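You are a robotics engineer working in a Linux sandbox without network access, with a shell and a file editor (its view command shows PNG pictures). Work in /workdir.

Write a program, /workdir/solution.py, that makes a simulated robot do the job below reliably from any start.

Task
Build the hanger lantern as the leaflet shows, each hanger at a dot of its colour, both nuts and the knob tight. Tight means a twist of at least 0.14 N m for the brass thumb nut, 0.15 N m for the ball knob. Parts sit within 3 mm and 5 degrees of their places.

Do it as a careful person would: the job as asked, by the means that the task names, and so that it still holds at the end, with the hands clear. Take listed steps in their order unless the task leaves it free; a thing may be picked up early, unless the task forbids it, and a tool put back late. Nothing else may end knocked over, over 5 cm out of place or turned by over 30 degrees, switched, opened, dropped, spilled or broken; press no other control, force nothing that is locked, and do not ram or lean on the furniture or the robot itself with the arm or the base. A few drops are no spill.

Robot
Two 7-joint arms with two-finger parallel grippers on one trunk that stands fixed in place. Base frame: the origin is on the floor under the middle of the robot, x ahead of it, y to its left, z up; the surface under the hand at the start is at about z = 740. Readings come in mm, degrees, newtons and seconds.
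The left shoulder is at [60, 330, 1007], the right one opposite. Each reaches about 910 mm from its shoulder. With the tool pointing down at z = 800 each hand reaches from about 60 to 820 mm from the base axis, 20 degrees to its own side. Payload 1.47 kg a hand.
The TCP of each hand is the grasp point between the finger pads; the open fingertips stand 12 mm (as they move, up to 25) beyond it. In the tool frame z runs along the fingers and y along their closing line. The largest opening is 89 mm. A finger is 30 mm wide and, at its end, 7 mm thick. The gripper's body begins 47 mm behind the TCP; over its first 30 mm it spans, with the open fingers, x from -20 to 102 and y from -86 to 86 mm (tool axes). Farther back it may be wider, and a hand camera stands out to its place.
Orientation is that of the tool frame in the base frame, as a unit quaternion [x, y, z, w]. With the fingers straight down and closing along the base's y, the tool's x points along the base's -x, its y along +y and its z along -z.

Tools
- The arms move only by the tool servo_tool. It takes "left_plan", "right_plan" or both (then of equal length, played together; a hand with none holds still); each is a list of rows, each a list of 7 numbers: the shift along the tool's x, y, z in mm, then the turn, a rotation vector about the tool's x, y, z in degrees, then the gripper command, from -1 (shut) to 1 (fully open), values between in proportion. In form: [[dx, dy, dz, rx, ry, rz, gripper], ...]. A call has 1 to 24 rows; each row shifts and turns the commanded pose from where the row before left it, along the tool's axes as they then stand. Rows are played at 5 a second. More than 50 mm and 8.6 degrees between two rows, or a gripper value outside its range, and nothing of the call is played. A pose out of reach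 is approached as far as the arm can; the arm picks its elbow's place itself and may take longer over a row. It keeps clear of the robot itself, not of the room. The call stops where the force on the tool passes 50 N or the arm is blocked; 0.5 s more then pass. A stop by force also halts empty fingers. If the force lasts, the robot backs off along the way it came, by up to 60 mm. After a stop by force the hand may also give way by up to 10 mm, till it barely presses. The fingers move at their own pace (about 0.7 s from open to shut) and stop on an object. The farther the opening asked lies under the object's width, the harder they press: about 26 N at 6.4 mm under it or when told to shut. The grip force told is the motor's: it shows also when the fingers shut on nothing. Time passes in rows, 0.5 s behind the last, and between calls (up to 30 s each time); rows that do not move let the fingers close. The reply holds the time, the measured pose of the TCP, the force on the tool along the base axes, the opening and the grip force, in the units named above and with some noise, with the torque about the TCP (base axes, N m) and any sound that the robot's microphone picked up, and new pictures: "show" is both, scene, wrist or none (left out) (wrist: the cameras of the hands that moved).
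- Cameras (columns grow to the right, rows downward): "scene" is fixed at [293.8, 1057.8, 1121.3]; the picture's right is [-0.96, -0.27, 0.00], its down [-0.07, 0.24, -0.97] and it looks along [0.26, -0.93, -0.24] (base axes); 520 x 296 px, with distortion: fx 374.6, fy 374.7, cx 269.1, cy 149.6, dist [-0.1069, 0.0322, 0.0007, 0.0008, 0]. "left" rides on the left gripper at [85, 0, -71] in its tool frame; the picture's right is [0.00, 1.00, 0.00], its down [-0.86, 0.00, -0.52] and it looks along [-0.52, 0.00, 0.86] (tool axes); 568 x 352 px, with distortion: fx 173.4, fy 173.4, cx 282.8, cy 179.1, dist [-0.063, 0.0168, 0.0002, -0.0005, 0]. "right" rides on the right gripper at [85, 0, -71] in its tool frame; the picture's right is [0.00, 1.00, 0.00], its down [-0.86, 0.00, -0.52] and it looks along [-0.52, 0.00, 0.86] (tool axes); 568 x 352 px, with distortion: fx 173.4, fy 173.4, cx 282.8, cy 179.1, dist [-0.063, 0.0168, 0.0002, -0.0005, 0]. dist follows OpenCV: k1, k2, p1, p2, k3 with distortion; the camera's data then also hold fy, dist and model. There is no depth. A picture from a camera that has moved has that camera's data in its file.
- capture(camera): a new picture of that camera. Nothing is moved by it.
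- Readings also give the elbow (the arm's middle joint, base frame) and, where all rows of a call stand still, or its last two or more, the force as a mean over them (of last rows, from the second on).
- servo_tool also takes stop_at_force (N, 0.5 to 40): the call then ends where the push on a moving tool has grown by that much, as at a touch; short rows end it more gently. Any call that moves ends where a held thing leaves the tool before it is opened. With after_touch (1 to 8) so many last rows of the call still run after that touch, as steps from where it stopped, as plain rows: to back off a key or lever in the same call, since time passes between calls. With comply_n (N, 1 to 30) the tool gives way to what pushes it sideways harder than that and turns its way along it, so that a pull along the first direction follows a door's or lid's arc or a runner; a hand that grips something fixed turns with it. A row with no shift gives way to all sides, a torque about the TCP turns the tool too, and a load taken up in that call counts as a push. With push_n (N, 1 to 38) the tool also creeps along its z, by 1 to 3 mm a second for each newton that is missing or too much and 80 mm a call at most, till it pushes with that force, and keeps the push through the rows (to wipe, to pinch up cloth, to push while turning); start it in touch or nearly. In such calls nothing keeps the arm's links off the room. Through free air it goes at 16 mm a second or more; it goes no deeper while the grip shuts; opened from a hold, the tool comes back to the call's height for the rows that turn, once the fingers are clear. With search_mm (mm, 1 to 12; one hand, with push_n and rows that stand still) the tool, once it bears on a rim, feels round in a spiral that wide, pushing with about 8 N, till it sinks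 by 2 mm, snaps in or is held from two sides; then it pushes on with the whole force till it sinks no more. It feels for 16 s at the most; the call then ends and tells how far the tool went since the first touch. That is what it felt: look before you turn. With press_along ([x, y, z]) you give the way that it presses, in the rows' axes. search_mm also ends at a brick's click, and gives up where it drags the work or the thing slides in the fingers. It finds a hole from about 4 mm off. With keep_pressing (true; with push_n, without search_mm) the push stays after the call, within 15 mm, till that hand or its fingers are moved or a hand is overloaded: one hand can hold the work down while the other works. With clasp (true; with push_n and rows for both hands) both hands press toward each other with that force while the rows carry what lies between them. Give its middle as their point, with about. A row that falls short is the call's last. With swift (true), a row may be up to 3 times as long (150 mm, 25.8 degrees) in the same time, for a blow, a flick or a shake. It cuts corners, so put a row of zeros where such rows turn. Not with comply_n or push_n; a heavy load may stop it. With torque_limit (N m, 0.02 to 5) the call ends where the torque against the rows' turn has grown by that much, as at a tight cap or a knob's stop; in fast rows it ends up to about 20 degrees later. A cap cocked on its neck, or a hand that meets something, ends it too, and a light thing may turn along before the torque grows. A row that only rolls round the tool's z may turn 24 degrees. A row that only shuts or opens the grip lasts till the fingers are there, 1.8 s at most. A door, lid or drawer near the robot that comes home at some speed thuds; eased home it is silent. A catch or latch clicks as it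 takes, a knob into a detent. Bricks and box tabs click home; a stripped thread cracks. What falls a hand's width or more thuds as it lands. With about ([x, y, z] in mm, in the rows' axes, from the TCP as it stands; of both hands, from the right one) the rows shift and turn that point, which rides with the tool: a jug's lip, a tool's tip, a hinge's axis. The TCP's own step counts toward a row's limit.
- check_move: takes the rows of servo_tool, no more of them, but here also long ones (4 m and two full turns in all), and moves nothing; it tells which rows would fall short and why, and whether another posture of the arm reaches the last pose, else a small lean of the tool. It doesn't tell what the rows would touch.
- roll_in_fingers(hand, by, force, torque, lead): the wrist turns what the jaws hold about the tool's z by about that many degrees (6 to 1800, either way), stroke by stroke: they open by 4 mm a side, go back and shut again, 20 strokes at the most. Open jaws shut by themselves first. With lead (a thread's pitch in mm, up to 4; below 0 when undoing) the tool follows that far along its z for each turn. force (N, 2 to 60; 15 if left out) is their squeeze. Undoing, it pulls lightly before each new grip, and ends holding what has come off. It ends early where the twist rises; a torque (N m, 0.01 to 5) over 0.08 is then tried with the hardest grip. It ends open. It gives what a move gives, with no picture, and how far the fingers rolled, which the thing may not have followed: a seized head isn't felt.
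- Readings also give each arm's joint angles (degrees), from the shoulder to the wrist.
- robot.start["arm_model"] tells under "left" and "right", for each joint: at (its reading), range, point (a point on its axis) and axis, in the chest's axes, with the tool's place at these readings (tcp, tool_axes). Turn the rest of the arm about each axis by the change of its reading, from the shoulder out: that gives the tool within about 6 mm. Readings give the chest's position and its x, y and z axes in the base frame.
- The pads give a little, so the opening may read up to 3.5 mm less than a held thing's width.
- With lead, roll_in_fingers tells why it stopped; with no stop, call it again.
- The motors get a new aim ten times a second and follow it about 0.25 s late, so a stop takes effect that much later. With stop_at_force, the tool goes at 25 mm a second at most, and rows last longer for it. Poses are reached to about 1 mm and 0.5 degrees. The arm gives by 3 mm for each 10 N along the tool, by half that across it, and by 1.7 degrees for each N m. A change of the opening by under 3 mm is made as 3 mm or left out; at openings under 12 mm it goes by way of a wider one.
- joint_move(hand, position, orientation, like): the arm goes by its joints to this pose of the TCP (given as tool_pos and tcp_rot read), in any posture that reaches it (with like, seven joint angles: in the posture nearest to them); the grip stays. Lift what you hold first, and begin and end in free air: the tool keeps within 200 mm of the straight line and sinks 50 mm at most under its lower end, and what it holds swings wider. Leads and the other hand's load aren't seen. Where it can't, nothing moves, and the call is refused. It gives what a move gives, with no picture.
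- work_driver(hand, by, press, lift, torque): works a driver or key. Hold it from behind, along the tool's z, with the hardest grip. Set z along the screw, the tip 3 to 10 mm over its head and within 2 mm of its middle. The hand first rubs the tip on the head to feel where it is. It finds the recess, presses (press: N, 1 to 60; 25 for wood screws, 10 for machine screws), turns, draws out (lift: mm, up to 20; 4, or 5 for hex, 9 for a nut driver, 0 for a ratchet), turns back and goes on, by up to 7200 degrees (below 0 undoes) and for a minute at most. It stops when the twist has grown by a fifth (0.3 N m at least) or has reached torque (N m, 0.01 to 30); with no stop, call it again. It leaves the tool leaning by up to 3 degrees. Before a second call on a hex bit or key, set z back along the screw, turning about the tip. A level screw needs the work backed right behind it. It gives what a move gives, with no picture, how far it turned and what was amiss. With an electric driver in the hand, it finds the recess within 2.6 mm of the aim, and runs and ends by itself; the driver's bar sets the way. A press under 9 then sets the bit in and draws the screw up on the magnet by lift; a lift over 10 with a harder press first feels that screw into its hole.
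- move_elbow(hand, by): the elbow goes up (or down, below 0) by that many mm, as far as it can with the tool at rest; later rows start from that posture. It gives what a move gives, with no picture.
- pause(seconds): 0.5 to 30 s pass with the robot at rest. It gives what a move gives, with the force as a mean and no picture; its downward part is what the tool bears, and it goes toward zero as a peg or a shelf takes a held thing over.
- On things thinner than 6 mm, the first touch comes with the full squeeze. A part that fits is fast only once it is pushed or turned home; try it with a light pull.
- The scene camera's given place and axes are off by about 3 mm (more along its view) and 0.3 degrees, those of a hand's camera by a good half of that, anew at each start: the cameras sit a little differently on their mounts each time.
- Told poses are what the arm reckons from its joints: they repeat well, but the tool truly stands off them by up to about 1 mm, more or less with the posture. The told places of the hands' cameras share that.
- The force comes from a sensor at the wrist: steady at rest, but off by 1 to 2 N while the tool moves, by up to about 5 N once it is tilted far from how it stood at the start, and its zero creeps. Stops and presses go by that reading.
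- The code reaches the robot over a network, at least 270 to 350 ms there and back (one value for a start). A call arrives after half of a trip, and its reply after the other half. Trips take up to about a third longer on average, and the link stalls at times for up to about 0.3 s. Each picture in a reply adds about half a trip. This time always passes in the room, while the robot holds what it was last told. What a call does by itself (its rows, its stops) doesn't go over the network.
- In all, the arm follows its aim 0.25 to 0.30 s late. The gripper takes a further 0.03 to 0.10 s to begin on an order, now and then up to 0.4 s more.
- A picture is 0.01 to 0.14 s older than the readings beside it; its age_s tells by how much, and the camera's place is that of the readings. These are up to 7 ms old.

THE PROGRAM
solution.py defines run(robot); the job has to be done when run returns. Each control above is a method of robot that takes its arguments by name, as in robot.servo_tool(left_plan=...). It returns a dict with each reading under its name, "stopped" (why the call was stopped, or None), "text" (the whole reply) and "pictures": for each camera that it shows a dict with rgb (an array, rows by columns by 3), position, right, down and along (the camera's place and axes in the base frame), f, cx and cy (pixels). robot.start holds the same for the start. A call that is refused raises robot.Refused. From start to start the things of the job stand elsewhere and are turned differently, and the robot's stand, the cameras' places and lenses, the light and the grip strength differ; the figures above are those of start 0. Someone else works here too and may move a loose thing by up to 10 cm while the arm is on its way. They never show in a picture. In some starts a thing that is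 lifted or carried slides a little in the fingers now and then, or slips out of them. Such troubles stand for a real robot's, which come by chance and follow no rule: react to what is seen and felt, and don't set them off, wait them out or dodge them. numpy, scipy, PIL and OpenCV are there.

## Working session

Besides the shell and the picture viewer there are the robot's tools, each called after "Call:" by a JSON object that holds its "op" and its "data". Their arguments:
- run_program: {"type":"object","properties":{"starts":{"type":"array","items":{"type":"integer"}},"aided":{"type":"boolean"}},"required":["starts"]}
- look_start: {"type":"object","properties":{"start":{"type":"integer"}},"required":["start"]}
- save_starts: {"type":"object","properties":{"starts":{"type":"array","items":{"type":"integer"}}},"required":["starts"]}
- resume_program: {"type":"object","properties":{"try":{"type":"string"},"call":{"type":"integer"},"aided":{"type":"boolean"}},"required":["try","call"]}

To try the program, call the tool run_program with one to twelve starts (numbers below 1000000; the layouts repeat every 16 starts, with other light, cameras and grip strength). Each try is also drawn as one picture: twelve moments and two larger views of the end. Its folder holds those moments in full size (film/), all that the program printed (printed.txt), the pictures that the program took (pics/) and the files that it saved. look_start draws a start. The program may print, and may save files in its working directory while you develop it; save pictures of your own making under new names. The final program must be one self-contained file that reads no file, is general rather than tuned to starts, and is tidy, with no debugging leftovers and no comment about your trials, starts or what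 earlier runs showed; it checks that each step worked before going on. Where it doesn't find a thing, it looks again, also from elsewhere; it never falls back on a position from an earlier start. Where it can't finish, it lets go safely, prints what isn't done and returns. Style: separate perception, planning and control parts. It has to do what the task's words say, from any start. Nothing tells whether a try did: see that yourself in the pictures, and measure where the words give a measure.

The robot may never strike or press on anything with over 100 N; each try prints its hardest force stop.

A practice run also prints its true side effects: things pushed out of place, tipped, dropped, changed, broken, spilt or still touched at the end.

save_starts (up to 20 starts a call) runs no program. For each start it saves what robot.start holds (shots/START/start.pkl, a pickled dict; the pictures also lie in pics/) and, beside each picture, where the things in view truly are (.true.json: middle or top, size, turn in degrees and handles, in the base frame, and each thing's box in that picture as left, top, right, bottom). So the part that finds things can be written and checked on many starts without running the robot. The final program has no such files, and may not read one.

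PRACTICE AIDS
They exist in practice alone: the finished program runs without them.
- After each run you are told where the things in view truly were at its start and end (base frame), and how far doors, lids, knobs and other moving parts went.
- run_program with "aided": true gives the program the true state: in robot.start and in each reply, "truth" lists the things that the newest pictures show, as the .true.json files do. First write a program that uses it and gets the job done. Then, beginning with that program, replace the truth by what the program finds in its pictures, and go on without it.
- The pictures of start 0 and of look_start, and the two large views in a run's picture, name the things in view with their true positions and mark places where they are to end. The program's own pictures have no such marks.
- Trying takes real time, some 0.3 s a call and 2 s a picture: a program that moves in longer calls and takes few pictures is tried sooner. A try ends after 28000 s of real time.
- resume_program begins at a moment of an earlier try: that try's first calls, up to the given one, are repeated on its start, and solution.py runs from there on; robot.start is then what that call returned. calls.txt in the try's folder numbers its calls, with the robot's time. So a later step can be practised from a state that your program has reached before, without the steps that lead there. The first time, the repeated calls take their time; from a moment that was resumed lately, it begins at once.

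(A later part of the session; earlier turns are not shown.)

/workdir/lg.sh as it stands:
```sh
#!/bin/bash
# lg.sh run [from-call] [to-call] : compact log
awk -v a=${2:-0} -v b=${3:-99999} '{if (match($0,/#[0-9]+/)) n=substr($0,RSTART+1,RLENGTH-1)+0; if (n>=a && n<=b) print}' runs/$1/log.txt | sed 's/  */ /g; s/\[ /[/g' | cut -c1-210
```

```bash
cd /workdir && n=$(grep -n "== .*add knob" runs/032_start68/log.txt | head -1 | cut -d: -f1); tail -n +$n runs/032_start68/log.txt | grep -v "^   #\|lantern \[\|HEIGHT" | sed 's/  */ /g; s/\[ /[/g' | awk '/SEARCH/{s=$0;next} /^ 0\./{print s, $0; next} {print}' | cut -c1-150 | head -130
```

```text
== #843 1967s add knob
 - #843 1967s inspect knob [699.9 271.2 748.7] y0.0 t0.0 False
 SEARCH teal 1 2 [699.9 271.2 749.9] 30 0.1s   0.49 [701.3 271. 749.1] y0.0 t0.0
 - #849 1978s take knob
 measure knob [701.2 270.7 749.7] y0.0 t0.0 d [-0.1 -0.3 0.6] like 0.60
 hold [-17.8 0. 36.9] d [0.2 0. -0. ] rot [-0. -0. -0.] sup 0.50 world [701.2 270.2 787.6] y-0.1 t0.1
DROP knob 120
 TEXT 859 heard: thud
Trying again, as the knob slipped out of the fingers.
== #862 2008s add knob
 - #862 2008s inspect knob [674.4 262.3 749.9] y-0.2 t0.0 True
 SEARCH teal 61 2 [674.4 262.3 749.9] 30 0.8s   0.55 [694.4 274.4 749.5] y-0.0 t2.8
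 - #867 2018s take knob
 measure knob [694.1 274.1 750.2] y-0.0 t2.8 d [-0.3 -0.3 0.6] like 0.61
 hold [-17.8 -0.1 36.6] d [0.5 -0.1 0.3] rot [0. 0.1 0. ] sup 0.49 world [694.1 273.4 789.1] y-0.1 t2.6
DROP knob 220
 TEXT 876 left hand out of reach, approached as far as the arm can: row 7 (row 7: the arm is stretched; short by 6.0 mm and 0.0 degrees)
 - #876 2042s put_back
 hold [-17.7 -0.1 36.6] d [0.5 -0.1 0.3] rot [0. 0.1 0. ] sup 0.49 world [694.7 273.1 788.3] y-0.0 t2.7
Trying again, as the left arm does not reach far enough.
== #883 2057s add knob
 - #883 2057s inspect knob [694.1 274.1 750.2] y-0.0 t2.8 True
 SEARCH teal 61 2 [694.7 273.1 749.9] 30 1.6s   0.42 [689.1 290.7 762.1] y-68.3 t71.1
 PLAN left az112 l-20 c10 [-2, 35, 0, 95, 26, 47, 92] 14.2s
 - #888 2067s take knob
 measure knob [689.1 291.4 762.7] y-68.3 t71.1 d [-0. 0.7 0.6] like 0.37
 hold [17.3 -0. 20.9] d [0.1 -0. -0.1] rot [0. -0.1 -0. ] sup 0.26 world [689.1 292.2 800.6] y-67.8 t71.1
 - #896 2096s resettle
 PLAN left az45 l-20 c3 [-6, 31, 0, 99, 14, 67, 32] 5.1s
 hold [17.1 -0. 21. ] d [-0.1 -0. -0. ] rot [-0. -0. -0.] sup 0.25 world [583.1 342.3 795.5] y-134.9 t71.1
== #902 2114s add knob
 - #902 2114s inspect knob [583.5 342. 756.9] y-134.7 t71.1 True
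 SEARCH teal 61 2 [567.6 325.9 749.9] 30 1.4s   0.49 [554.1 329.9 758.4] y-1.1 t61.1
 - #908 2125s take knob
 measure knob [554.3 329.7 759. ] y-1.1 t61.1 d [0.1 -0.2 0.6] like 0.51
 hold [-0.8 -0. 35.1] d [0.6 -0. -0.2] rot [0. -0. -0.] sup 0.25 world [554.6 329.8 797. ] y-0.7 t61.2
 - #915 2138s resettle
 PLAN left az120 l26 c7 [4, 54, 0, 61, -22, 81, 131] 2.5s
 hold [-0.9 -0.1 35.4] d [0.5 -0.1 0.1] rot [0. 0.1 -0.1] sup 0.44 world [680.2 379.2 788. ] y121.2 t0.3
== #921 2156s add knob
 - #921 2156s inspect knob [680. 379.2 749.9] y121.1 t0.0 True
 SEARCH teal 61 2 [680. 379.2 749.9] 30 1.5s   0.51 [676.6 392.3 760.2] y-61.0 t80.9
 - #926 2165s take knob
 measure knob [675.7 392.7 760.4] y-61.0 t80.9 d [-0.8 0.4 0.1] like 0.49
 hold [-7. -0.1 28.9] d [0.4 -0.1 -0.5] rot [0. 0.3 -0.1] sup 0.52 world [676.1 391.9 798.6] y-60.1 t80.6
 - #933 2179s resettle
 PLAN left az-90 l53 c9 [-11, 63, 0, 55, 52, 81, -119] 2.6s
 hold [-7.3 0.1 29.2] d [0.2 0.1 -0.1] rot [-0. 0.2 0. ] sup 0.48 world [737.9 258.2 791.9] y-90.3 t0.1
== #940 2198s add knob
 - #940 2198s inspect knob [737.9 258. 754.2] y-90.3 t0.0 True
 SEARCH teal 61 2 [737.9 258. 749.9] 30 1.6s   0.52 [755.2 259.7 760. ] y-179.7 t63.7
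 PLAN left az92 l-35 c17 [-7, 55, 0, 63, 37, 71, 69] 13.8s
 - #945 2204s take knob
 measure knob [755.6 259.6 760. ] y-179.7 t63.7 d [0.4 -0.1 -0. ] like 0.34
 hold [13.9 15.4 23.6] d [-0.5 0.1 0.2] rot [-0. 0. 0.1] sup 0.14 world [755.8 259. 798.5] y-179.9 t63.8
 - #954 2239s resettle
 PLAN left az90 l-35 c2 [-15, 49, 0, 73, 36, 72, 60] 3.2s
 hold [13.7 15.4 23.6] d [-0.6 0.1 0.2] rot [-0. 0.1 0.1] sup 0.19 world [709.2 365. 794.4] y178.9 t63.6
== #960 2257s add knob
 - #960 2257s inspect knob [708.9 366.5 756.6] y178.9 t63.7 True
 SEARCH teal 61 2 [687.4 366.4 749.9] 30 1.6s   0.46 [692.6 384. 760.7] y-84.4 t67.1
 PLAN left az93 l0 c5 [-3, 40, 0, 83, 0, 57, 89] 13.4s
 - #965 2263s take knob
 measure knob [693. 384.8 761. ] y-84.4 t67.1 d [0.4 0.8 0.4] like 0.43
 hold [15.1 -0. 24.7] d [-0.5 -0. -0.1] rot [-0. -0.3 0. ] sup 0.29 world [692.9 384.4 799.6] y-84.2 t66.6
 - #973 2293s resettle
 PLAN left az180 l-67 c20 [37, 18, 0, 141, -134, 51, -16] 4.7s
 REFUSED joint_move it found no way there; nothing moved
 TEXT 974 heard: thud stopped (left hand): the held thing left the tool; the commanded pose is now the measured one
Trying again, as the knob slipped out of the fingers.
== #976 2306s add knob
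 - #976 2306s inspect knob [677.4 344.2 749.9] y-174.0 t0.0 True
 SEARCH teal 61 2 [677.4 344.2 749.9] 30 1.3s   0.48 [711.6 385.5 758.7] y-110.6 t77.5
 - #981 2312s inspect knob [711.6 385.5 758.7] y-110.6 t77.5 True
 SEARCH teal 61 2 [700.4 365. 749.9] 30 1.3s   0.40 [717. 381.2 764.6] y43.6 t95.9
 - #985 2319s take knob
 measure knob [716.8 381. 765.3] y43.6 t95.9 d [-0.3 -0.1 0.8] like 0.44
 hold [-8.5 0.2 27.9] d [0.5 0.2 -0.2] rot [-0.1 0. 0.1] sup 0.45 world [716.2 381.1 804. ] y43.6 t96.0
 - #993 2335s resettle
 PLAN left az-90 l61 c10 [-21, 38, 0, 103, 56, 80, -144] 3.1s
 hold [-8.7 0.1 28.3] d [0.2 0.1 0.3] rot [-0. 0. 0.1] sup 0.43 world [567.5 305.7 791.9] y-90.4 t0.1
== #1000 2355s add knob
 - #1000 2355s inspect knob [567.4 305.6 754.6] y-90.5 t0.1 True
 SEARCH teal 61 2 [567.4 305.6 749.9] 30 2.0s   0.45 [611.7 284.3 756.9] y-135.8 t72.2
 - #1005 2361s inspect knob [611.7 284.3 756.9] y-135.8 t72.2 True
 SEARCH teal 61 2 [593.8 270.1 749.9] 30 1.5s   0.47 [612.7 284. 758.8] y-150.7 t77.1
 PLAN left az36 l-20 c11 [0, 39, 0, 84, 12, 74, 30] 15.4s
 - #1010 2372s take knob
 measure knob [612.1 283.7 758.7] y-150.7 t77.1 d [-0.6 -0.3 -0.1] like 0.42
 SLID
 hold [16.9 -0.3 15.9] d [0.1 -0.3 -2.6] rot [0. 5. -0.3] sup 0.53 world [613.1 284.6 799.5] y-155.2 t82.2
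 - #1018 2404s resettle
 PLAN left az45 l-25 c4 [-7, 34, 0, 94, 16, 73, 30] 4.4s
 hold [17.1 -0.4 15.4] d [0.2 -0.1 -0.5] rot [-0. 0.9 -0.2] sup 0.49 world [584.2 343.4 796.4] y-141.4 t78.0
== #1024 2421s add knob
 - #1024 2421s inspect knob [584. 342.5 758.2] y-140.9 t77.1 True
 SEARCH teal 61 2 [567.6 325.9 749.9] 30 1.6s   0.52 [581.5 343.2 760. ] y-117.7 t80.5
 - #1030 2430s take knob
 measure knob [581.3 342.8 760.5] y-117.7 t80.5 d [-0.1 -0.4 0.5] like 0.55
 hold [-0.2 0. 35.7] d [0.3 0. -0. ] rot [-0. 0.1 0. ] sup 0.56 world [581. 342.3 798.3] y-117.1 t80.7
 - #1038 2449s resettle
 PLAN left az150 l-26 c9 [-5, 30, 0, 108, 37, 25, 114] 2.7s
 hold [-0.1 0. 35.6] d [0.4 0. -0.1] rot [-0.1 0. 0. ] sup 0.53 world [700.8 359.4 789.6] y-27.1 t0.3
== #1045 2470s add knob
 - #1045 2470s inspect knob [700.9 358.6 749.9] y-27.1 t0.0 True
 SEARCH teal 61 2 [700.9 358.6 749.9] 30 1.4s   0.51 [716.2 349. 760.1] y149.6 t64.1
 - #1050 2477s take knob
 measure knob [715.1 349.7 760.4] y149.6 t64.1 d [-1.1 0.7 0.4] like 0.42
 hold [-4.7 0.1 37.4] d [0.2 0.1 0.2] rot [-0. 0. -0.] sup 0.25 world [715.3 349.9 798.2] y149.5 t64.0
 - #1058 2496s resettle
 PLAN left az-150 l-9 c5 [-2, 34, 0, 96, -6, 42, -148] 2.7s
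 hold [-4.4 0.1 37.2] d [0.5 0.1 0. ] rot [-0. 0.1 -0.1] sup 0.31 world [695.8 371.7 788.3] y30.7 t0.2
== #1064 2513s add knob
 - #1064 2513s inspect knob [696.5 371.8 749.9] y30.8 t0.0 True
 SEARCH teal 61 2 [696.5 371.8 749.9] 30 1.5s   0.51 [708.1 379.9 761.5] y-151.5 t85.9
 - #1069 2520s take knob
 measure knob [708.2 380.1 761.8] y-151.5 t85.9 d [0.1 0.2 0.2] like 0.55
 hold [1.1 0. 34.8] d [0.1 0. -0. ] rot [-0. -0.1 -0. ] sup 0.51 world [708.3 379.8 799.4] y-151.9 t85.7
 - #1079 2543s resettle
 PLAN left az-150 l-31 c12 [17, 26, 0, 115, 125, -28, 94] 2.7s
 REFUSED joint_move it found no way there; nothing moved
 REFUSED joint_move it found no way there; nothing moved
 REFUSED joint_move it found no way there; nothing moved
 hold [1.5 0. 34.3] d [0.5 0. -0.5] rot [-0. -0.2 -0. ] sup 0.49 world [581.8 334.3 788.6] y30.2 t0.3
== #1088 2565s add knob
 - #1088 2565s inspect knob [582.2 334.4 749.9] y30.1 t0.0 True
 SEARCH teal 61 2 [582.2 334.4 749.9] 30 1.5s   0.52 [572.2 322.4 759.9] y50.0 t63.0
 - #1094 2575s take knob
 measure knob [572.3 322.4 759.4] y50.0 t63.0 d [0. 0. -0.5] like 0.56
 hold [-1.8 0. 35.1] d [-0.1 0. -0.2] rot [-0. 0.1 0. ] sup 0.35 world [572.2 322.4 797.5] y50.1 t62.9
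```

```bash
cd /workdir && ./lg.sh 032_start68 874 886 | cut -c1-150; echo; ./lg.sh 032_start68 912 923 | cut -c1-150; cat mont2.py; for r in 75 77 67; do echo; echo $r; n=$(grep -n "== .*add knob" runs/032_start$r/log.txt | head -1 | cut -d: -f1); tail -n +$n runs/032_start$r/log.txt | grep -v "^   #\|lantern \[\|stroke" | sed 's/  */ /g; s/\[ /[/g' | grep "^ 0\.\|resettle\|DROP\|Trying\|HEIGHT\|hold \[" | cut -c1-130 | head -36; done
```

```text
 #874 2039s play4 l p[696.6 277.9 828.8] e[-0.2 -0.5 0.1] F[0.2 0.4 -0.7] Tz-0.01 gap27.5
 #875 2039s look left off [-0.1 -0.4 0.7]
 hold [-17.8 -0.1 36.6] d [0.5 -0.1 0.3] rot [0. 0.1 0. ] sup 0.49 world [694.1 273.4 789.1] y-0.1 t2.6
DROP knob 220
 TEXT 876 left hand out of reach, approached as far as the arm can: row 7 (row 7: the arm is stretched; short by 6.0 mm and 0.0 degrees)
 - #876 2042s put_back
 #876 2042s play0 l p[695.7 279.2 1015.2] e[0. 0. 0.] F[0.1 0.3 -0.7] Tz0.00 gap27.5
 #877 2044s jm l p[707.3 337.8 838.3] e[0.9 -0.2 0.3] F[0.1 0.4 -0.7] Tz0.01 gap27.5 q [-11, 61, 0, 48, 28, 89, -120]
 #878 2046s jm l p[697.4 277.8 828.7] e[0.4 -0.9 0.7] F[-0.1 0.9 -1. ] Tz0.04 gap27.5 q [-7, 54, 2, 61, 29, 81, -119]
 #879 2046s look left off [0.3 -0.9 0.7]
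 hold [-17.7 -0.1 36.6] d [0.5 -0.1 0.3] rot [0. 0.1 0. ] sup 0.49 world [694.7 273.1 788.3] y-0.0 t2.7
 #880 2049s play2 l p[697.3 279.4 819.9] e[0.3 0.5 0. ] F[0.5 0.8 -0.9] Tz-0.01 gap27.5
 #881 2053s TOUCH22 l p[697.6 279.1 790.9] e[0.6 0.2 -0. ] F[0. 0.7 -0.1] Tz0.03 gap27.5
 HEIGHT 1.0
 #882 2055s play3 l p[697.6 279.1 790.9] e[0.6 0.2 -0. ] F[0.1 0.8 -0.5] Tz0.03 gap33.2
 #883 2057s play5 l p[704.6 302.5 827.7] e[-0. 0.3 -0.9] F[0.5 0.5 -0.8] Tz-0.02 gap33.2
Trying again, as the left arm does not reach far enough.
== #883 2057s add knob
 - #883 2057s inspect knob [694.1 274.1 750.2] y-0.0 t2.8 True
 #884 2058s play1 l p[704.8 302.3 828.1] e[0.2 0.1 -0.5] F[0.3 0.9 -1.1] Tz0.00 gap42.5
 #885 2062s jm l p[675.2 326.8 850.9] e[0.5 0.4 0.9] F[0. 0.4 -1. ] Tz0.01 gap42.5 q [-9, 44, -2, 76, 32, 75, -37]
 #886 2062s look left off [0.5 0.3 0.7]

 #912 2134s play9 l p[575.6 329.1 787.1] e[0.3 0.6 0.1] F[-0.2 0.9 -0.4] Tz0.09 gap42.5
 #913 2136s play1 l p[575.6 328.8 787.1] e[0.3 0.3 0.1] F[-0.1 0.8 -0.4] Tz0.09 gap27.3
 #914 2138s play4 l p[575.2 328.6 825.5] e[-0.2 0.2 0.4] F[0. 0.6 -0.6] Tz0.06 gap27.3
 #915 2138s look left off [0. 0.1 0.2]
 hold [-0.8 -0. 35.1] d [0.6 -0. -0.2] rot [0. -0. -0.] sup 0.25 world [554.6 329.8 797. ] y-0.7 t61.2
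 - #915 2138s resettle
 PLAN left az120 l26 c7 [4, 54, 0, 61, -22, 81, 131] 2.5s
 #916 2146s jm l p[687.4 366.5 819.7] e[0. 0.1 -0.1] F[0.1 1.1 -0.5] Tz0.05 gap27.3 q [6, 54, -2, 60, -20, 82, 130]
 #917 2146s look left off [0.4 -0.1 0.4]
 hold [-0.9 -0.1 35.4] d [0.5 -0.1 0.1] rot [0. 0.1 -0.1] sup 0.44 world [680.2 379.2 788. ] y121.2 t0.3
 #918 2148s play2 l p[687.8 366.3 811.9] e[0.3 -0.2 -0.2] F[0.3 0.7 -0.8] Tz0.05 gap27.3
 #919 2152s TOUCH22 l p[688. 366.5 779.5] e[0.5 0. -0.1] F[0. 0.5 -0.6] Tz0.03 gap27.3
 HEIGHT -2.6
 #920 2154s play3 l p[686.9 366.8 779.3] e[-0.6 0.3 -0.3] F[0. 0.5 -0.8] Tz0.03 gap33.7
 #921 2156s play5 l p[697.1 349. 820. ] e[-0.3 -0.4 -0. ] F[0.2 0.9 -0.9] Tz0.04 gap33.7
== #921 2156s add knob
 - #921 2156s inspect knob [680. 379.2 749.9] y121.1 t0.0 True
 #922 2158s play1 l p[697. 349.3 819.8] e[-0.4 -0.1 -0.2] F[0.2 0.8 -0.7] Tz0.04 gap41.6
 #923 2160s jm l p[699.7 377.4 866.8] e[0.1 -1.1 0. ] F[-0.2 0.5 -0.8] Tz0.01 gap41.6 q [-9, 49, -1, 61, 16, 80, 94]
"mont2.py half k run:n:x,y,z ... crops round a world point"
from rp import *
h,k=int(sys.argv[1]),int(sys.argv[2]);ims=[]
for a in sys.argv[3:]:
    r,ns,p=a.split(':');L=looks(r)
    for n in ns.split(','):
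        v=view(L[int(n)],30);u=v.project(np.array(eval(p),float)[None])[0].round().astype(int)
        im=cv2.copyMakeBorder(v.rgb[:,:,::-1].astype(np.uint8),h,h,h,h,0)[u[1]:u[1]+2*h,u[0]:u[0]+2*h]
        im=cv2.resize(im,(2*h*k,2*h*k),interpolation=cv2.INTER_CUBIC);cv2.putText(im,r[-2:]+':'+n,(5,20),0,0.6,(0,0,255),2);ims.append(im)
c=max(1,1300//ims[0].shape[1])
while len(ims)%c and len(ims)>c: ims.append(0*ims[0])
cv2.imwrite('/workdir/v/m.png',np.vstack([np.hstack(ims[i:i+c]) for i in range(0,len(ims),c)]))

75
 0.55 [700.4 305.2 749.3] y0.0 t0.0
 hold [-5.9 0. 37.7] d [0.2 0. 0. ] rot [0. 0.3 -0. ] sup 0.41 world [700.2 304.4 787.6] y0.0 t0.4
DROP knob 120
Trying again, as the knob slipped out of the fingers.
 0.56 [700.2 305. 750.1] y0.1 t1.0
 hold [-5.6 -0. 38.3] d [0.4 -0. 0.2] rot [0. -0.2 0. ] sup 0.42 world [700.6 303.9 788.3] y0.1 t0.8
DROP knob 220
Trying again, as the knob slipped out of the fingers.
 0.56 [698.9 305.1 748.8] y0.0 t1.4
 hold [-6. 0. 37.5] d [0.2 0. 0.1] rot [-0. -0. -0.] sup 0.45 world [698.9 304.8 787.2] y-0.0 t1.3
 hold [-6. 0. 37.4] d [0.2 0. -0.1] rot [-0. 0.2 -0. ] sup 0.39 world [668.4 104.9 1055.8] y32.1 t0.4
 hold [-6.7 -0. 37.3] d [-0.6 -0. -0.1] rot [0. -0.1 0. ] sup 0.34 world [666.1 105.2 1042.3] y32.1 t0.4
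 HEIGHT 9.7
 hold [-6.3 0. 37.2] d [0.4 0.1 0.2] rot [-0.1 0.2 -0. ] sup 0.35 world [669.8 101.9 1041. ] y32.6 t0.3
 HEIGHT 5.8
Trying again, as the left arm did not get through (stopped (left hand): the held thing left the tool; the commanded pose is now th

77
 0.55 [700.3 306. 749.3] y-0.0 t0.0
 hold [-8. -0. 38.1] d [0.2 -0. 0. ] rot [0. 0.2 0. ] sup 0.40 world [699.1 303.7 787.2] y0.1 t0.5
DROP knob 120
Trying again, as the knob slipped out of the fingers.
 0.56 [698.1 303.8 749.2] y0.0 t0.2
 hold [-6.2 -0.1 37.8] d [-0.1 -0.1 -0.1] rot [0.1 0.1 0. ] sup 0.41 world [698.7 303.5 787.7] y0.2 t0.3
DROP knob 220
Trying again, as the knob slipped out of the fingers.
 0.65 [717.9 346.6 780.9] y150.2 t179.4
 0.60 [718. 346.7 780.4] y100.4 t179.6
 hold [-3.6 -0.2 5.9] d [0.1 -0.1 0.1] rot [-0. 0.1 -0. ] sup 0.48 world [717.2 346.9 819. ] y100.4 t179.6
 - #843 1823s resettle
 hold [-3.6 -0.2 5.9] d [0.1 -0.1 0.1] rot [-0. 0.3 0. ] sup 0.45 world [567. 323.8 807.8] y149.3 t89.6
 HEIGHT -0.2
 0.50 [564.6 325. 760.9] y-119.6 t82.8
 hold [-5.1 0.1 31.2] d [0.9 0.1 -0.1] rot [-0. -0.2 0. ] sup 0.46 world [563.3 324.6 798.8] y-120.0 t83.2
 - #863 1867s resettle
 hold [-5.3 0.1 32. ] d [0.6 0.1 0.6] rot [-0. -0. 0.] sup 0.47 world [537.7 205.9 789.5] y-90.0 t0.1
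 HEIGHT -0.8
 0.54 [536.3 205.5 749.4] y-0.1 t4.3
 hold [-9.9 -0. 37.7] d [0.4 -0. 0.1] rot [0. 0.1 0. ] sup 0.47 world [536.8 205.5 788.4] y0.0 t4.2
 hold [-10.1 -0. 37.7] d [0.3 -0. 0.1] rot [0.1 0.1 0. ] sup 0.36 world [669.1 104.9 1056.3] y62.0 t0.6
 hold [-9.8 0. 37.7] d [0.6 0. 0.1] rot [-0. 0.3 -0. ] sup 0.39 world [667.8 105. 1042.4] y62.0 t0.5
 HEIGHT 10.7
 hold [-10.4 0.1 38.1] d [-0.4 0.1 -0.2] rot [-0.1 0. -0. ] sup 0.41 world [667.8 99.7 1040.1] y62.0 t0.5
 HEIGHT 10.6
 hold [-10.4 0.1 38.1] d [-0.4 0.1 -0.2] rot [-0. 0.2 -0. ] sup 0.38 world [666.3 105.4 1042.2] y61.9 t0.4
 HEIGHT 10.5
 hold [-10.3 0.1 38.1] d [-0.3 0. -0.2] rot [-0. 0.2 -0. ] sup 0.39 world [665.9 104.6 1042.6] y61.6 t0.3
 HEIGHT 6.3

67
 0.52 [593.4 188.5 749. ] y0.0 t0.0
 hold [0.3 0.1 35.8] d [0.4 0.1 -0.1] rot [-0. 0.3 -0. ] sup 0.40 world [593.3 188.9 787.5] y-0.2 t0.4
 hold [0.3 0. 35.8] d [0.5 0. -0.1] rot [-0. 0.4 0. ] sup 0.39 world [568.6 5.8 1057.4] y-28.7 t0.2
 hold [0.2 -0. 35.8] d [0.3 -0. -0.1] rot [0. 0.4 0. ] sup 0.30 world [568.7 6.3 1044.9] y-28.7 t0.3
 HEIGHT 14.7
 hold [-1.9 0. 43. ] d [-2.1 0. 2.5] rot [-0. -3.5 0. ] sup 0.26 world [564.1 5.4 1037.1] y-28.6 t3.6
 HEIGHT 7.8
 hold [-1.5 0. 43. ] d [0.3 0. -0.1] rot [-0. 0.1 -0. ] sup 0.28 world [568.2 5.5 1045.1] y-28.6 t0.4
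 HEIGHT 7.2
Trying again, as the knob is not in its place.
 0.36 [467.4 86.2 776. ] y123.9 t142.8
 0.56 [466.6 86.4 776.4] y118.9 t137.0
 hold [8.2 0.1 5.8] d [0.5 0.1 0.4] rot [0. -1.2 0. ] sup 0.52 world [464.6 87.9 813.6] y118.4 t136.0
 - #657 1316s resettle
Trying again, as the knob slipped out of the fingers.
 0.45 [381.9 130.2 760.9] y-24.5 t81.8
 hold [-16.3 -0. 23.6] d [0.1 -0. 0. ] rot [0. -0.2 0. ] sup 0.31 world [382.7 129.9 798.8] y-24.1 t81.7
 - #675 1370s resettle
 hold [-16.2 -0.1 23.9] d [0.2 -0.1 0.3] rot [0. -0.5 0. ] sup 0.49 world [420.8 127.7 787.8] y31.1 t0.1
 HEIGHT 0.0
 0.56 [421.3 125.8 749. ] y0.0 t6.0
 hold [-0.7 0. 36. ] d [-0.7 0. -0.1] rot [-0. -0.3 -0. ] sup 0.37 world [421.1 126.5 787.6] y0.0 t5.7
 hold [-0.8 0. 36. ] d [-0.8 0. -0.1] rot [-0. -0.3 0. ] sup 0.31 world [570.1 5.2 1056.3] y-13.6 t0.4
 hold [-0.8 0. 36. ] d [-0.8 0. -0.1] rot [-0. -0.1 -0. ] sup 0.32 world [568.3 5.6 1044.3] y-13.6 t0.3
 HEIGHT 8.1
 hold [-2.4 -0. 36.5] d [-1.6 -0. 2.3] rot [0. -3.3 0. ] sup 0.34 world [563.9 4.2 1042.1] y-13.5 t3.3
 HEIGHT 3.3
```

```bash
cd /workdir && python mont2.py 40 4 032_start68:870,875:694,274,768 032_start68:875,879:694,273,803 032_start68:886:690,285,763 032_start68:917:680,379,803 032_start68:923:683,380,763 2>&1 | tail -3; grep -n "look left" runs/032_start68/log.txt | awk '{print $2}' | tr '\n' ' ' | grep -o "#86[0-9].*#93[0-9]"
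```

```text
    v=view(L[int(n)],30);u=v.project(np.array(eval(p),float)[None])[0].round().astype(int)
           ~^^^^^^^^
KeyError: 923
#865 #867 #870 #875 #879 #886 #888 #891 #896 #898 #905 #908 #910 #915 #917 #924 #926 #928 #933 #936
```

```bash
cd /workdir && python mont2.py 40 4 032_start68:865,867,870:694,274,768 032_start68:875,879:694,273,803 032_start68:886,888:690,285,763 032_start68:915:560,330,803 032_start68:917:680,379,803 032_start68:924,926:683,380,763 2>&1 | tail -3
```

```text
(no output)
```

View /workdir/v/m.png

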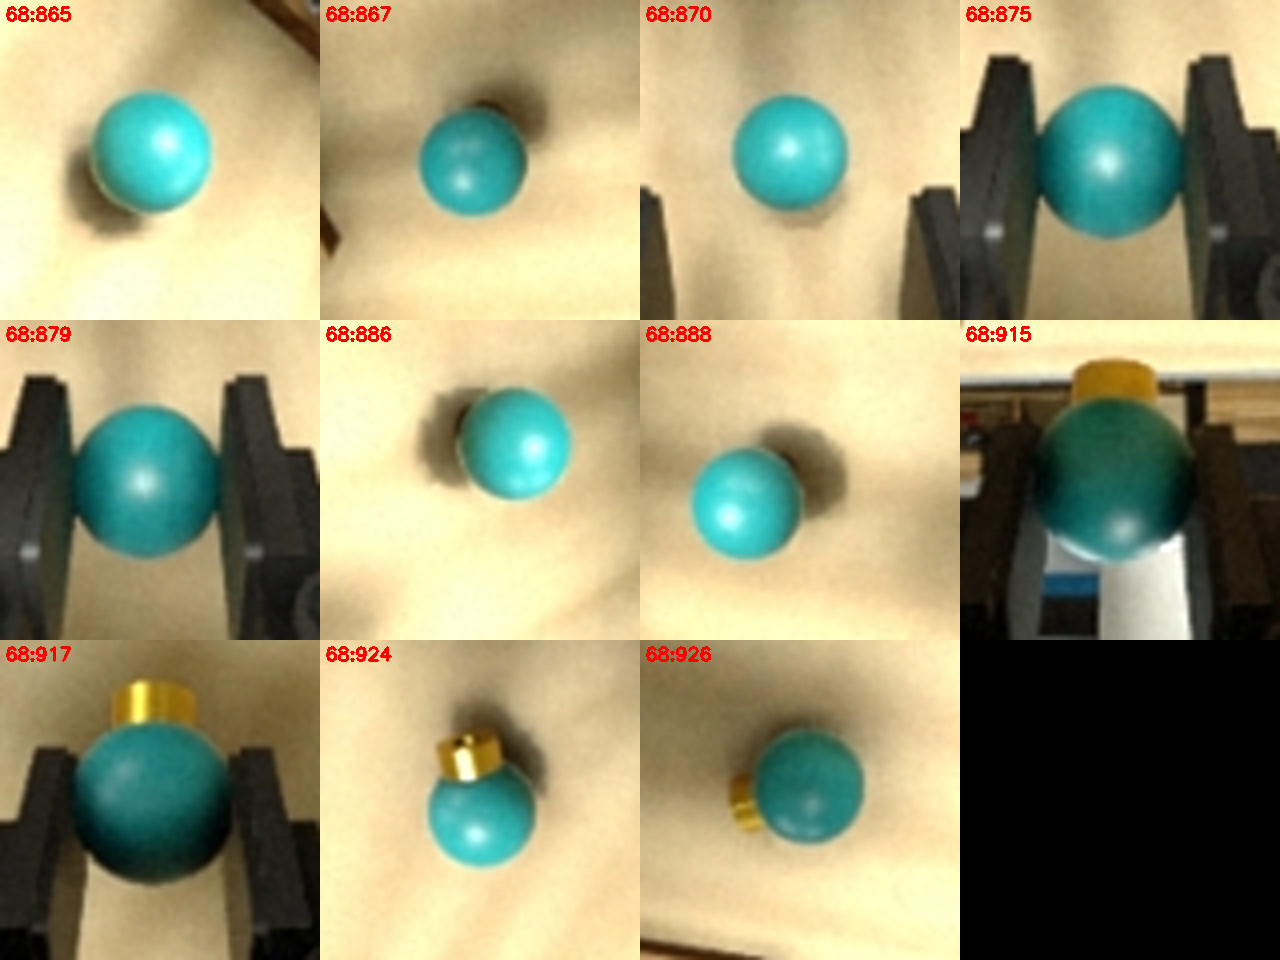

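```bash
cd /workdir && cat src/32_find.py
```

```text
def calibrate(views, base):
    """A camera's true seat, from views of the fingers and of the base. Also gives the base's pose."""
    openings = sorted({round(view.gap / 8) for view in views})
    fingers = {(side, opened): finger_shape(side, opened) for side in (-1, 1) for opened in (False, True)}

    def scene(numbers):
        lens, place, things = Lens(nudged(upright(0 * Z), numbers)), nudged(base, numbers[6:12]), []
        for view, sag in zip(views, numbers[12 + len(openings):].reshape(-1, 3)):
            view = view.through(lens)
            inner = (view.gap / 2 + 0.45 if view.gap > 3 else -0.7) + numbers[12 + openings.index(round(view.gap / 8))]
            things.append((view, BASE, place + sag, ()))
            things += [(view, fingers[side, view.gap > 20], view.tool @ upright([0, side * inner, fingertip(view.gap)]),
                        None) for side in (-1, 1)]
        return things

    doubt = [1.7, 1.7, 2.5, 0.2, 0.2, 0.2, 4, 4, 4, 0.05, 0.05, 2] + [0.2] * len(openings) + [0.5] * 3 * len(views)
    numbers = adjust(scene, doubt, (6, 4, 3, 2, 1.5))
    return Lens(nudged(upright(0 * Z), numbers)), nudged(base, numbers[6:12])


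FAINT, LIKELY, CERTAIN = 0.12, 0.3, 0.45
SOFT_UNDERSIDE = 0.1                      # how much less of its outline a nut shows when it is upside down
PAINTS = {"wood": ((0.17, -0.29), (0.25, -0.35), (0.33, -0.6), (0.25, -0.22)), "pale": ((0.02, -0.08),),
          "yellow": ((0.0, -0.33), (0.04, -0.55), (0.15, -0.85), (0.3, -1.3)), "teal": ((-0.35, -0.04), (-1.2, 0.0))}
BLENDS = {"cream": ("pale", "wood"), "brass": ("yellow",)}


def painted(colours, paint, slack):
    """Which of the colours are, within the slack, as near to the paint as to any other. Brass may also glare white."""
    tints = np.log((colours[..., [0, 2]] + 8) / (colours[..., [1]] + 8))
    off = {name: np.linalg.norm(tints[..., None, :] - samples, axis=-1).min(-1) for name, samples in PAINTS.items()}
    shown = np.min([off[name] for name in BLENDS.get(paint, [paint])], 0) <= np.min(list(off.values()), 0) + slack
    return shown | (paint == "brass") & (colours.min(-1) > 227)


def paint_share(views, points, paint, others=()):
    colours = np.concatenate([view.colours(points[~hidden(view.pose.p, points, others, 1)]) for view in views])
    return painted(colours, paint, 0.05).sum() / (len(colours) + 1)


def likeness(views, look, pose, others=()):
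    """How surely the pictures show the part at this pose, from 0 to 1."""
    share = paint_share(views, pose @ look.spots, look.paint, others)
    return support(views, look.shape, pose, others) * min(1.0, 2 * share)


def settle(views, look, place, others=()):
    """The part's pose near a place on a level top, in the way of resting that fits best."""
    middle = look.shape.middle

    def paint_merit(pose):
        if not len(look.brass):
            return 0.0
        return 0.3 * paint_share(views, pose @ look.brass, "brass", [look.shape.bulk[-1].at(pose)])

    def merit(pose, guess):
        afloat = max(abs((pose @ middle - guess @ middle)[2]) - 2, 0)
        flipped = look.paint == "brass" and pose.tilt > 135
        return support(views, look.shape, pose, others) + paint_merit(pose) + SOFT_UNDERSIDE * flipped - 0.03 * afloat

    def refined(guesses):
        return max([(fit(views, look.shape, guess, look.doubt, others), guess) for guess in guesses],
                   key=lambda pair: merit(*pair))[0]

    guesses = [look.lies[0] + place]
    if len(look.lies) > 1:
        plain, *rest = [scan(views, look.shape, lie + place, 12, 1.5, 0.6, tile=16)[:1] for lie in look.lies]
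        rest = sorted(sum(rest, []), key=lambda peak: -peak[0] - paint_merit(peak[1]))
        guesses = [pose for _, pose in plain + rest[:3]] or guesses
    best = refined(guesses)
    if best.tilt > 45:
        turned = [best.turned(rot(Z, yaw), best @ middle) for yaw in range(0, 360, 4)]
        best = refined([max(turned, key=lambda pose: merit(pose, best))])
    turned = [best @ upright(0 * Z, yaw) for yaw in (0, 45, 90, 135)]
    return max(turned, key=lambda pose: support(views, look.key, pose)) if look.key else best


def search(views, look, middle, span, count=1, others=(), allowed=np.any):
    """Up to so many scores and poses of the part at allowed places round the middle, on its level, the surest first."""
    outlines = [(look.sketch, upright(look.lies[0].p))] if look.sketch else [(look.shape, lie) for lie in look.lies]
    peaks = [(score, peak, peak.p - lie.p) for shape, lie in outlines
             for score, peak in scan(views, shape, lie + middle, span, 3, 1.2)]
    peaks = (pair for _, *pair in sorted(peaks, key=first, reverse=True)
             if paint_share(views, pair[0] @ look.spots, look.paint) > 0.3 and allowed(pair[1]))
    found = []
    for peak, place in islice(peaks, 60):
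        heart = peak @ look.spots.mean(0)
        taken = [*others, *[solid.at(pose) for _, pose in found for solid in look.shape.solids]]
        if (all(solid.distance(heart) > 4 for solid in taken)
                and paint_share(views, peak @ look.spots, look.paint, others) > 0.3):
            pose = settle(views, look, place, others)
            apart = all(solid.distance(pose @ look.spots.mean(0)) > 4 for solid in others)
            found = distinct([*found, (apart * likeness(views, look, pose, others), pose)], look.shape)
        if len(found) > count + 2 or sum(score > CERTAIN for score, _ in found) >= count:
            break
    return [pair for pair in found if pair[0] > look.least][:count]


def distinct(found, shape):
    """The scores and poses, the surest first, but for those that share their room with a surer one."""
    kept = []
    for score, pose in sorted(found, key=first, reverse=True):
        if all(overlap(shape, pose, other) < 2 for _, other in kept):
            kept.append((score, pose))
    return kept


def paint_map(view, paint, others):
    """For each pixel, 1 on the paint and down to -1 far from it; 0 where a known thing may be in the way."""
    clear = cv2.erode(view.clear_of(others), np.ones((5, 5))) * view.free
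    shown = painted(cv2.GaussianBlur(view.rgb, (0, 0), 0.8), paint, 0.0) * clear > 0
    shown = cv2.morphologyEx(shown.astype(np.uint8), cv2.MORPH_OPEN, np.ones((2, 2)))
    nearness = cv2.GaussianBlur(np.maximum(1 - cv2.distanceTransform(1 - shown, cv2.DIST_L2, 3) / 5, -1), (0, 0), 1.0)
    return np.where(clear > 0, nearness, np.maximum(nearness, 0))


def search_fallen_hanger(views, look, middle, span, others):
    """The score and pose, if any, of a hanger that lies or leans in any way round a point of the board.

    Many guesses each feel their way to where the spine lies on the paint; the best are then fitted to the edges.
    """
    random, maps = np.random.default_rng(0), [paint_map(view, look.paint, others) for view in views]

    def merit(points):
        shown = np.mean([sample(field, view.project(points)) for view, field in zip(views, maps)], 0)
        height = points[..., 2] - middle[2]
        return (shown - 0.0005 * height - 0.1 * np.maximum(TABLE_LEVEL - height, 0)).mean(-1)

    def spines(places, axes):
        return places[:, None] + HANGER_SPINE @ axes.swapaxes(1, 2)

    def turns(spread):
        return Rotation.from_rotvec(random.normal(size=(len(spread), 3)) * spread[:, None], degrees=True).as_matrix()

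    points = middle + random.uniform((-span, -span, 0), (span, span, 1), (30000, 3)) ** [1, 1, 4] * [1, 1, 230]
    points = np.repeat(points[np.argsort(-merit(points[:, None]))[:500]], 50, 0)
    axes = Rotation.from_euler("z", random.uniform(0, 360, (len(points), 1)), degrees=True).as_matrix()
    axes = turns(random.choice([5, 5, 15, 60], len(points))) @ axes @ rot(X, 90)
    places = points - np.einsum("nij,nj->ni", axes, random.choice(HANGER_SPINE, len(points)))
    merits = merit(spines(places, axes))
    for count, rounds in ((600, 40), (60, 150)):
        best = np.argsort(-merits)[:count]
        places, axes, merits = places[best], axes[best], merits[best]
        for _ in range(rounds):
            spread = random.choice([0.5, 1.5, 4, 10], count)
            turn, pivots = turns(spread), spines(places, axes)[:, random.integers(len(HANGER_SPINE))]
            shifts = random.normal(size=(count, 3)) * spread[:, None]
            moved = pivots + np.einsum("nij,nj->ni", turn, places - pivots) + shifts
            scores = merit(spines(moved, turn @ axes))
            better = scores > merits
            places[better], axes[better], merits[better] = moved[better], (turn @ axes)[better], scores[better]
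    poses = [fit(views, HANGER, Pose(places[i], axes[i]), (3, 3, 3, 2, 2, 2), others) for i in np.argsort(-merits)[:6]]
    whole = replace(look, spots=HANGER_SPINE)
    score, pose = max([(likeness(views, whole, pose, others), pose) for pose in poses], key=first)
    return [(score, pose)] if score > LIKELY else []
```

```bash
cd /workdir && cat src/30_vision.py && cat dev.py | head -60
```

```text
# ======================================================================================================
# Perception
# ======================================================================================================

@dataclass(frozen=True, eq=False)
class Lens:
    """How a camera truly sits against its told place."""

    seat: Pose = upright(0 * Z)


def camera_pose(picture):
    left, _, right = np.linalg.svd(np.array([picture[axis] for axis in ("right", "down", "along")], float).T)
    return Pose(np.array(picture["position"], float), left @ right)


def sample(image, pixels):
    pixels = pixels.astype(np.float32)
    return cv2.remap(image, pixels[..., 0], pixels[..., 1], cv2.INTER_LINEAR)


class View:
    """A hand camera's picture, with the tool's pose and the fingers' opening at that moment."""

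    def __init__(self, picture, lens, mount, gap):
        self.picture, self.lens, self.gap = picture, lens, gap
        self.told = camera_pose(picture)
        self.tool = self.told @ mount.inv
        self.rgb = np.asarray(picture["rgb"], np.float32)[..., :3]
        self.light = 255 * (self.rgb / 255) ** 2.2
        self.grain = self._grain()
        self.free = self.clear_of([solid.at(self.tool) for solid in gripper(gap)[:9]])

    @property
    def pose(self):
        return self.told @ self.lens.seat

    def through(self, lens):
        view = copy.copy(self)
        view.lens = lens
        return view

    def project(self, points):
        local = self.pose.inv @ points
        x, y = np.moveaxis(np.clip(local[..., :2] / np.maximum(local[..., 2:], 1e-3), -3, 3), -1, 0)
        k1, k2, p1, p2, k3 = self.picture["dist"]
        r2 = x * x + y * y
        gain = 1 + r2 * (k1 + r2 * (k2 + r2 * k3))
        u = x * gain + 2 * p1 * x * y + p2 * (r2 + 2 * x * x)
        v = y * gain + 2 * p2 * x * y + p1 * (r2 + 2 * y * y)
        return np.stack([self.picture["f"] * u + self.picture["cx"], self.picture["fy"] * v + self.picture["cy"]], -1)

    def _grain(self):
        """The direction of the edge at each pixel, as a doubled angle, with a length of 1 where it is sharp."""
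        level = cv2.GaussianBlur(200 * np.log(self.rgb + 40), (0, 0), 0.6)
        du, dv = (cv2.Scharr(level, cv2.CV_32F, *order, scale=1 / 32) for order in ((1, 0), (0, 1)))
        uu, vv, uv = (du * du).sum(-1), (dv * dv).sum(-1), (du * dv).sum(-1)
        angle = np.arctan2(2 * uv, uu - vv) / 2
        pixels, aside = np.dstack(np.indices(uu.shape)[::-1]), 2.5 * np.dstack([np.cos(angle), np.sin(angle)])
        shading = np.minimum(sample(uu + vv, pixels + aside), sample(uu + vv, pixels - aside))
        return np.dstack([uu - vv, 2 * uv]) / (uu + vv + 4 * shading + 7.0 ** 2)[..., None]

    def clear_of(self, solids):
        """1 where the picture shows none of the solids, nor its own border."""
        clear = np.zeros(self.rgb.shape[:2], np.float32)
        clear[4:-4, 4:-4] = 1
        for solid in solids:
            points = solid.skin(20)
            points = points[(self.pose.inv @ points)[:, 2] > 15]
            if len(points):
                cv2.fillConvexPoly(clear, cv2.convexHull(self.project(points).round().astype(np.int32)), 0)
        return clear

    def unhidden(self, marks, others):
        solids = [solid.at(self.tool) for solid in gripper(self.gap)[:9]]
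        inside = np.abs(self.project(marks[:, 0]) / self.rgb.shape[1::-1] - 0.5).max(-1) < 0.485
        return inside & ~hidden(self.pose.p, marks[:, 0], solids, 1.2) & ~hidden(self.pose.p, marks[:, 0], others, 0.3)

    def across(self, points, directions):
        """Where edge marks fall in the picture, and the unit vectors across them."""
        pixels = self.project(points)
        return pixels, unit(self.project(points + 0.1 * directions) - pixels)[..., ::-1] * [1, -1]

    def agreement(self, pixels, normals, grain):
        doubled = np.stack([normals[..., 0] ** 2 - normals[..., 1] ** 2, 2 * normals.prod(-1)], -1)
        return (sample(grain, pixels) * doubled).sum(-1)

    def blurred(self, blur):
        return cv2.GaussianBlur(self.grain, (0, 0), blur) * self.free[..., None]

    def snap(self, marks, reach):
        """The picture's edge nearest to each mark: its pixel, the direction across it, and how clear it is."""
        pixels, normals = self.across(marks[:, 0], marks[:, 1])
        steps = np.arange(-reach - 2, reach + 2.1, 0.25)
        line = pixels[:, None] + steps[:, None] * normals[:, None]
        profile = np.mean([sample(self.light, line + shift * normals[:, None, ::-1] * [1, -1])
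                           for shift in (-0.7, 0, 0.7)], 0)
        slope = 4 * np.linalg.norm(gaussian_filter1d(profile, 2.4, axis=1, order=1), axis=-1)
        slope /= 2.2 * (profile.mean((1, 2))[:, None] / 255 + 0.01) ** 0.545
        peaks = np.sqrt(slope) * np.exp(-0.5 * (steps / reach) ** 2) * (np.abs(steps) <= reach)
        peaks *= (slope >= np.roll(slope, 1, 1)) & (slope >= np.roll(slope, -1, 1))
        rows, best = np.arange(len(marks)), np.clip(peaks.argmax(1), 1, len(steps) - 2)
        before, top, after = (slope[rows, best + i] for i in (-1, 0, 1))
        offsets = steps[best] + 0.25 * np.clip((before - after) / (2 * (before - 2 * top + after) - 1e-9), -1, 1)
        found = pixels + offsets[:, None] * normals
        aligned = self.agreement(found[None], normals[None], self.grain)[0] > 0.1
        return found, normals, (peaks[rows, best] > 0) * aligned * np.clip((top - 2.5) / 8, 0, 1)

    def colours(self, points):
        if not len(points):
            return np.zeros((0, 3))
        pixels = self.project(points)[None]
        return sample(self.rgb, pixels)[0][sample(self.free, pixels)[0] > 0.99]


def visible(view, shape, pose, others=()):
    """The shape's edge marks, in its own frame, that the view can show."""
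    marks = shape.outline(pose.inv @ view.pose.p)
    return marks if others is None else marks[view.unhidden(carried(marks, pose), others)]


def nudged(pose, change):
    """The pose shifted by the first three numbers and turned about its origin by the next three."""
    return Pose(pose.p + change[:3], rot(change[3:6], 1) @ pose.R)


def adjust(scene, doubt, reaches):
    """The numbers, each near zero within its doubt, that lay scene(numbers) best on the pictures' edges.

    A scene is a list of (view, shape, pose, solids in the way); None for the last leaves out the gripper too.
    """
    doubt = np.asarray(doubt, float)
    scaled = np.zeros(len(doubt))
    for reach in reaches:
        matches = []
        for view, shape, pose, others in scene(scaled * doubt):
            marks = visible(view, shape, pose, others)
            matches.append((marks[:, 0], *view.snap(carried(marks, pose), reach)) if len(marks) else None)

        def misfit(trial):
            off = np.concatenate([np.zeros(0)] + [
                ((view.project(pose @ match[0]) - match[1]) * match[2]).sum(-1) * np.sqrt(match[3])
                for (view, _, pose, _), match in zip(scene(trial * doubt), matches) if match])
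            soft = 0.2 * reach
            return np.r_[np.sign(off) * soft * np.sqrt(np.log1p((off / soft) ** 2)) / 0.4, trial]

        scaled = least_squares(misfit, scaled, max_nfev=12).x
    return scaled * doubt


def fit(views, shape, guess, doubt, others=(), reaches=(4, 3, 2, 1.5)):
    """The pose near the guess at which the shape lies on the pictures' edges."""
    return nudged(guess, adjust(lambda change: [(view, shape, nudged(guess, change), others) for view in views],
                                doubt, reaches))


def support(views, shape, pose, others=()):
    """How much of the shape's outline the pictures show at this pose, from about 0 to 1."""
    total, count = 0.0, 12
    for view in views:
        marks = carried(visible(view, shape, pose, others), pose)
        if len(marks):
            total += view.agreement(*view.across(marks[None, :, 0], marks[None, :, 1]), view.grain).sum()
            count += len(marks)
    return total / count


def scan(views, shape, pose, span, step, blur, tile=24):
    """The places round the pose, on its level and best first, where the pictures show the shape's outline."""
    count = tile * np.ceil(2 * np.broadcast_to(span, 2) / (tile * step)).astype(int)
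    shifts = step * np.stack(np.meshgrid(*[np.arange(n) - (n - 1) / 2 for n in count], [0], indexing="ij"), -1)[:, :, 0]
    total, weight = np.zeros((2, *count))
    for view in views:
        grain = view.blurred(blur)
        for i, j in np.ndindex(*count // tile):
            part = np.s_[i * tile:(i + 1) * tile, j * tile:(j + 1) * tile]
            middle = shifts[part].mean((0, 1))
            marks = carried(visible(view, shape, pose + middle, None), pose)
            marks = marks[np.unique(np.linspace(0, len(marks) - 1, 70).astype(int))]
            normals = view.across(marks[:, 0] + middle, marks[:, 1])[1]
            pixels = view.project(marks[:, 0] + shifts[part].reshape(-1, 1, 3))
            total[part] += view.agreement(pixels, normals, grain).mean(-1).reshape(tile, tile)
            weight[part] += sample(view.free, pixels).mean(-1).reshape(tile, tile)
    score = total / (weight + 0.4)
    peaks = np.argwhere((score == maximum_filter(score, int(16 / step))) & (score > 0.05))
    return sorted([(score[i, j], pose + shifts[i, j]) for i, j in peaks], key=lambda peak: -peak[0])
import glob,json,sys,time
for f in sorted(glob.glob('/workdir/src/*.py')): exec(compile(open(f).read(),f,'exec'))
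from data import *
np.set_printoptions(precision=2,suppress=True,linewidth=200)
a=np.radians(31.16)
MOUNT0=Pose(np.array([85.05,0,-70.3]),np.array([[0,1,0],[-np.cos(a),0,-np.sin(a)],[-np.sin(a),0,np.cos(a)]]).T)
def V(*a): return np.array(a,float)
def pic(f):
    f=f.replace('.png','');d=json.load(open(f+'.json'));d['rgb']=cv2.imread(f+'.png')[:,:,::-1].copy();return d
def view(f,gap,lens=Lens()): return View(pic(f),lens,MOUNT,gap)
def draw(items,out='v/a.png',size=480,cols=3,pad=10):
    "items: (view,[(shape,pose,others)])"
    ims=[]
    for v,things in items:
        uv=np.concatenate([v.project(p@visible(v,s,p,o)[:,0]) for s,p,o in things])
        if not len(uv): continue
        lo=np.maximum(uv.min(0)-pad,0).astype(int);hi=np.minimum(uv.max(0)+pad,v.rgb.shape[1::-1]).astype(int)
        k=size/max(hi-lo);im=cv2.resize(v.rgb[lo[1]:hi[1],lo[0]:hi[0],::-1].astype(np.uint8),None,fx=k,fy=k,interpolation=cv2.INTER_CUBIC)
        for p in np.clip(uv,-999,999): cv2.circle(im,tuple(((p-lo+.5)*k).astype(int)),1,(255,0,255),-1)
        ims.append(cv2.copyMakeBorder(im,0,size+2-im.shape[0],0,size+2-im.shape[1],0))
    cols=min(cols,len(ims))
    while len(ims)%cols:ims.append(ims[0]*0)
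    cv2.imwrite(out,np.vstack([np.hstack(ims[i:i+cols]) for i in range(0,len(ims),cols)]))
import pickle
def lens_of(s,i=0): return Lens(Pose(*pickle.load(open('/workdir/seat.pkl','rb'))[s,i]))
def survey_views(s): return [view(f,0,lens_of(s)) for f in lefts(s)[2:]]
def v0(run,n,gap,side='left'): return view(f'/workdir/runs/{run:03d}_start0/pics/{n:03d}_{side}',gap,lens_of(0,side=='right'))
def dimfit(make,D,cases,reaches=(3,2.5,2,1.5,1.5,1.2),sig=1.):
    "cases: [views,pose,doubt,others]"
    K=list(D);D=dict(D);xs=[np.zeros(6) for c in cases]
    for it,reach in enumerate(reaches):
        H=np.eye(len(K))/sig**2;b=np.zeros(len(K));back=[];rs=[]
        shapes=[make(D)]+[make({**D,k:D[k]+1e-4}) for k in K]
        for (vs,p0,doubt,oth),x in zip(cases,xs):
            doubt=np.array(doubt,float);p=nudged(p0,x*doubt);R=[];W=[];A=[];G=[]
            for v in vs:
                eye=p.inv@v.pose.p;m=shapes[0].outline(eye);k=v.unhidden(carried(m,p),oth)
                if not k.any(): continue
                f,n,w=v.snap(carried(m[k],p),reach);res=lambda q,pts:((v.project(q@pts)-f)*n).sum(1)
                r=res(p,m[k,0]);R.append(r);W.append(w/(1+(r/(.2*reach))**2)/.4**2)
                A.append(np.array([(res(nudged(p0,(x+1e-4*e)*doubt),m[k,0])-r)/1e-4 for e in np.eye(6)]).T)
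                g=[]
                for s in shapes[1:]:
                    mm=s.outline(eye);g.append((res(p,mm[k,0])-r)/1e-4 if len(mm)==len(m) else 0*r)
                G.append(np.array(g).T)
            r,w,A,G=map(np.concatenate,(R,W,A,G));G[np.abs(G)>50]=0
            N=np.linalg.inv(A.T@(A*w[:,None])+np.eye(6));AG=A.T@(G*w[:,None]);ar=A.T@(w*r)+x
            H+=G.T@(G*w[:,None])-AG.T@N@AG;b+=G.T@(w*r)-AG.T@N@ar;back.append((N,AG,ar));rs.append(np.median(np.abs(r[w>1])))
        dd=-np.linalg.solve(H,b)*(it>0)
        xs=[x-N@(ar+AG@dd) for x,(N,AG,ar) in zip(xs,back)];D={k:D[k]+e for k,e in zip(K,dd)}
    print({k:(round(float(v),2),round(float(s),2)) for (k,v),s in zip(D.items(),np.sqrt(np.diag(np.linalg.inv(H))))},'res',np.round(np.median(rs),2))
    return make(D),[nudged(c[1],x*np.array(c[2])) for c,x in zip(cases,xs)]
def true_poses(s,name):
    return [upright(V(*t['centre'][:2],t['foot_top_z'][0]),t['yaw']) for t in truth(s) if name in t['name'] and t['tilt']<3]
```

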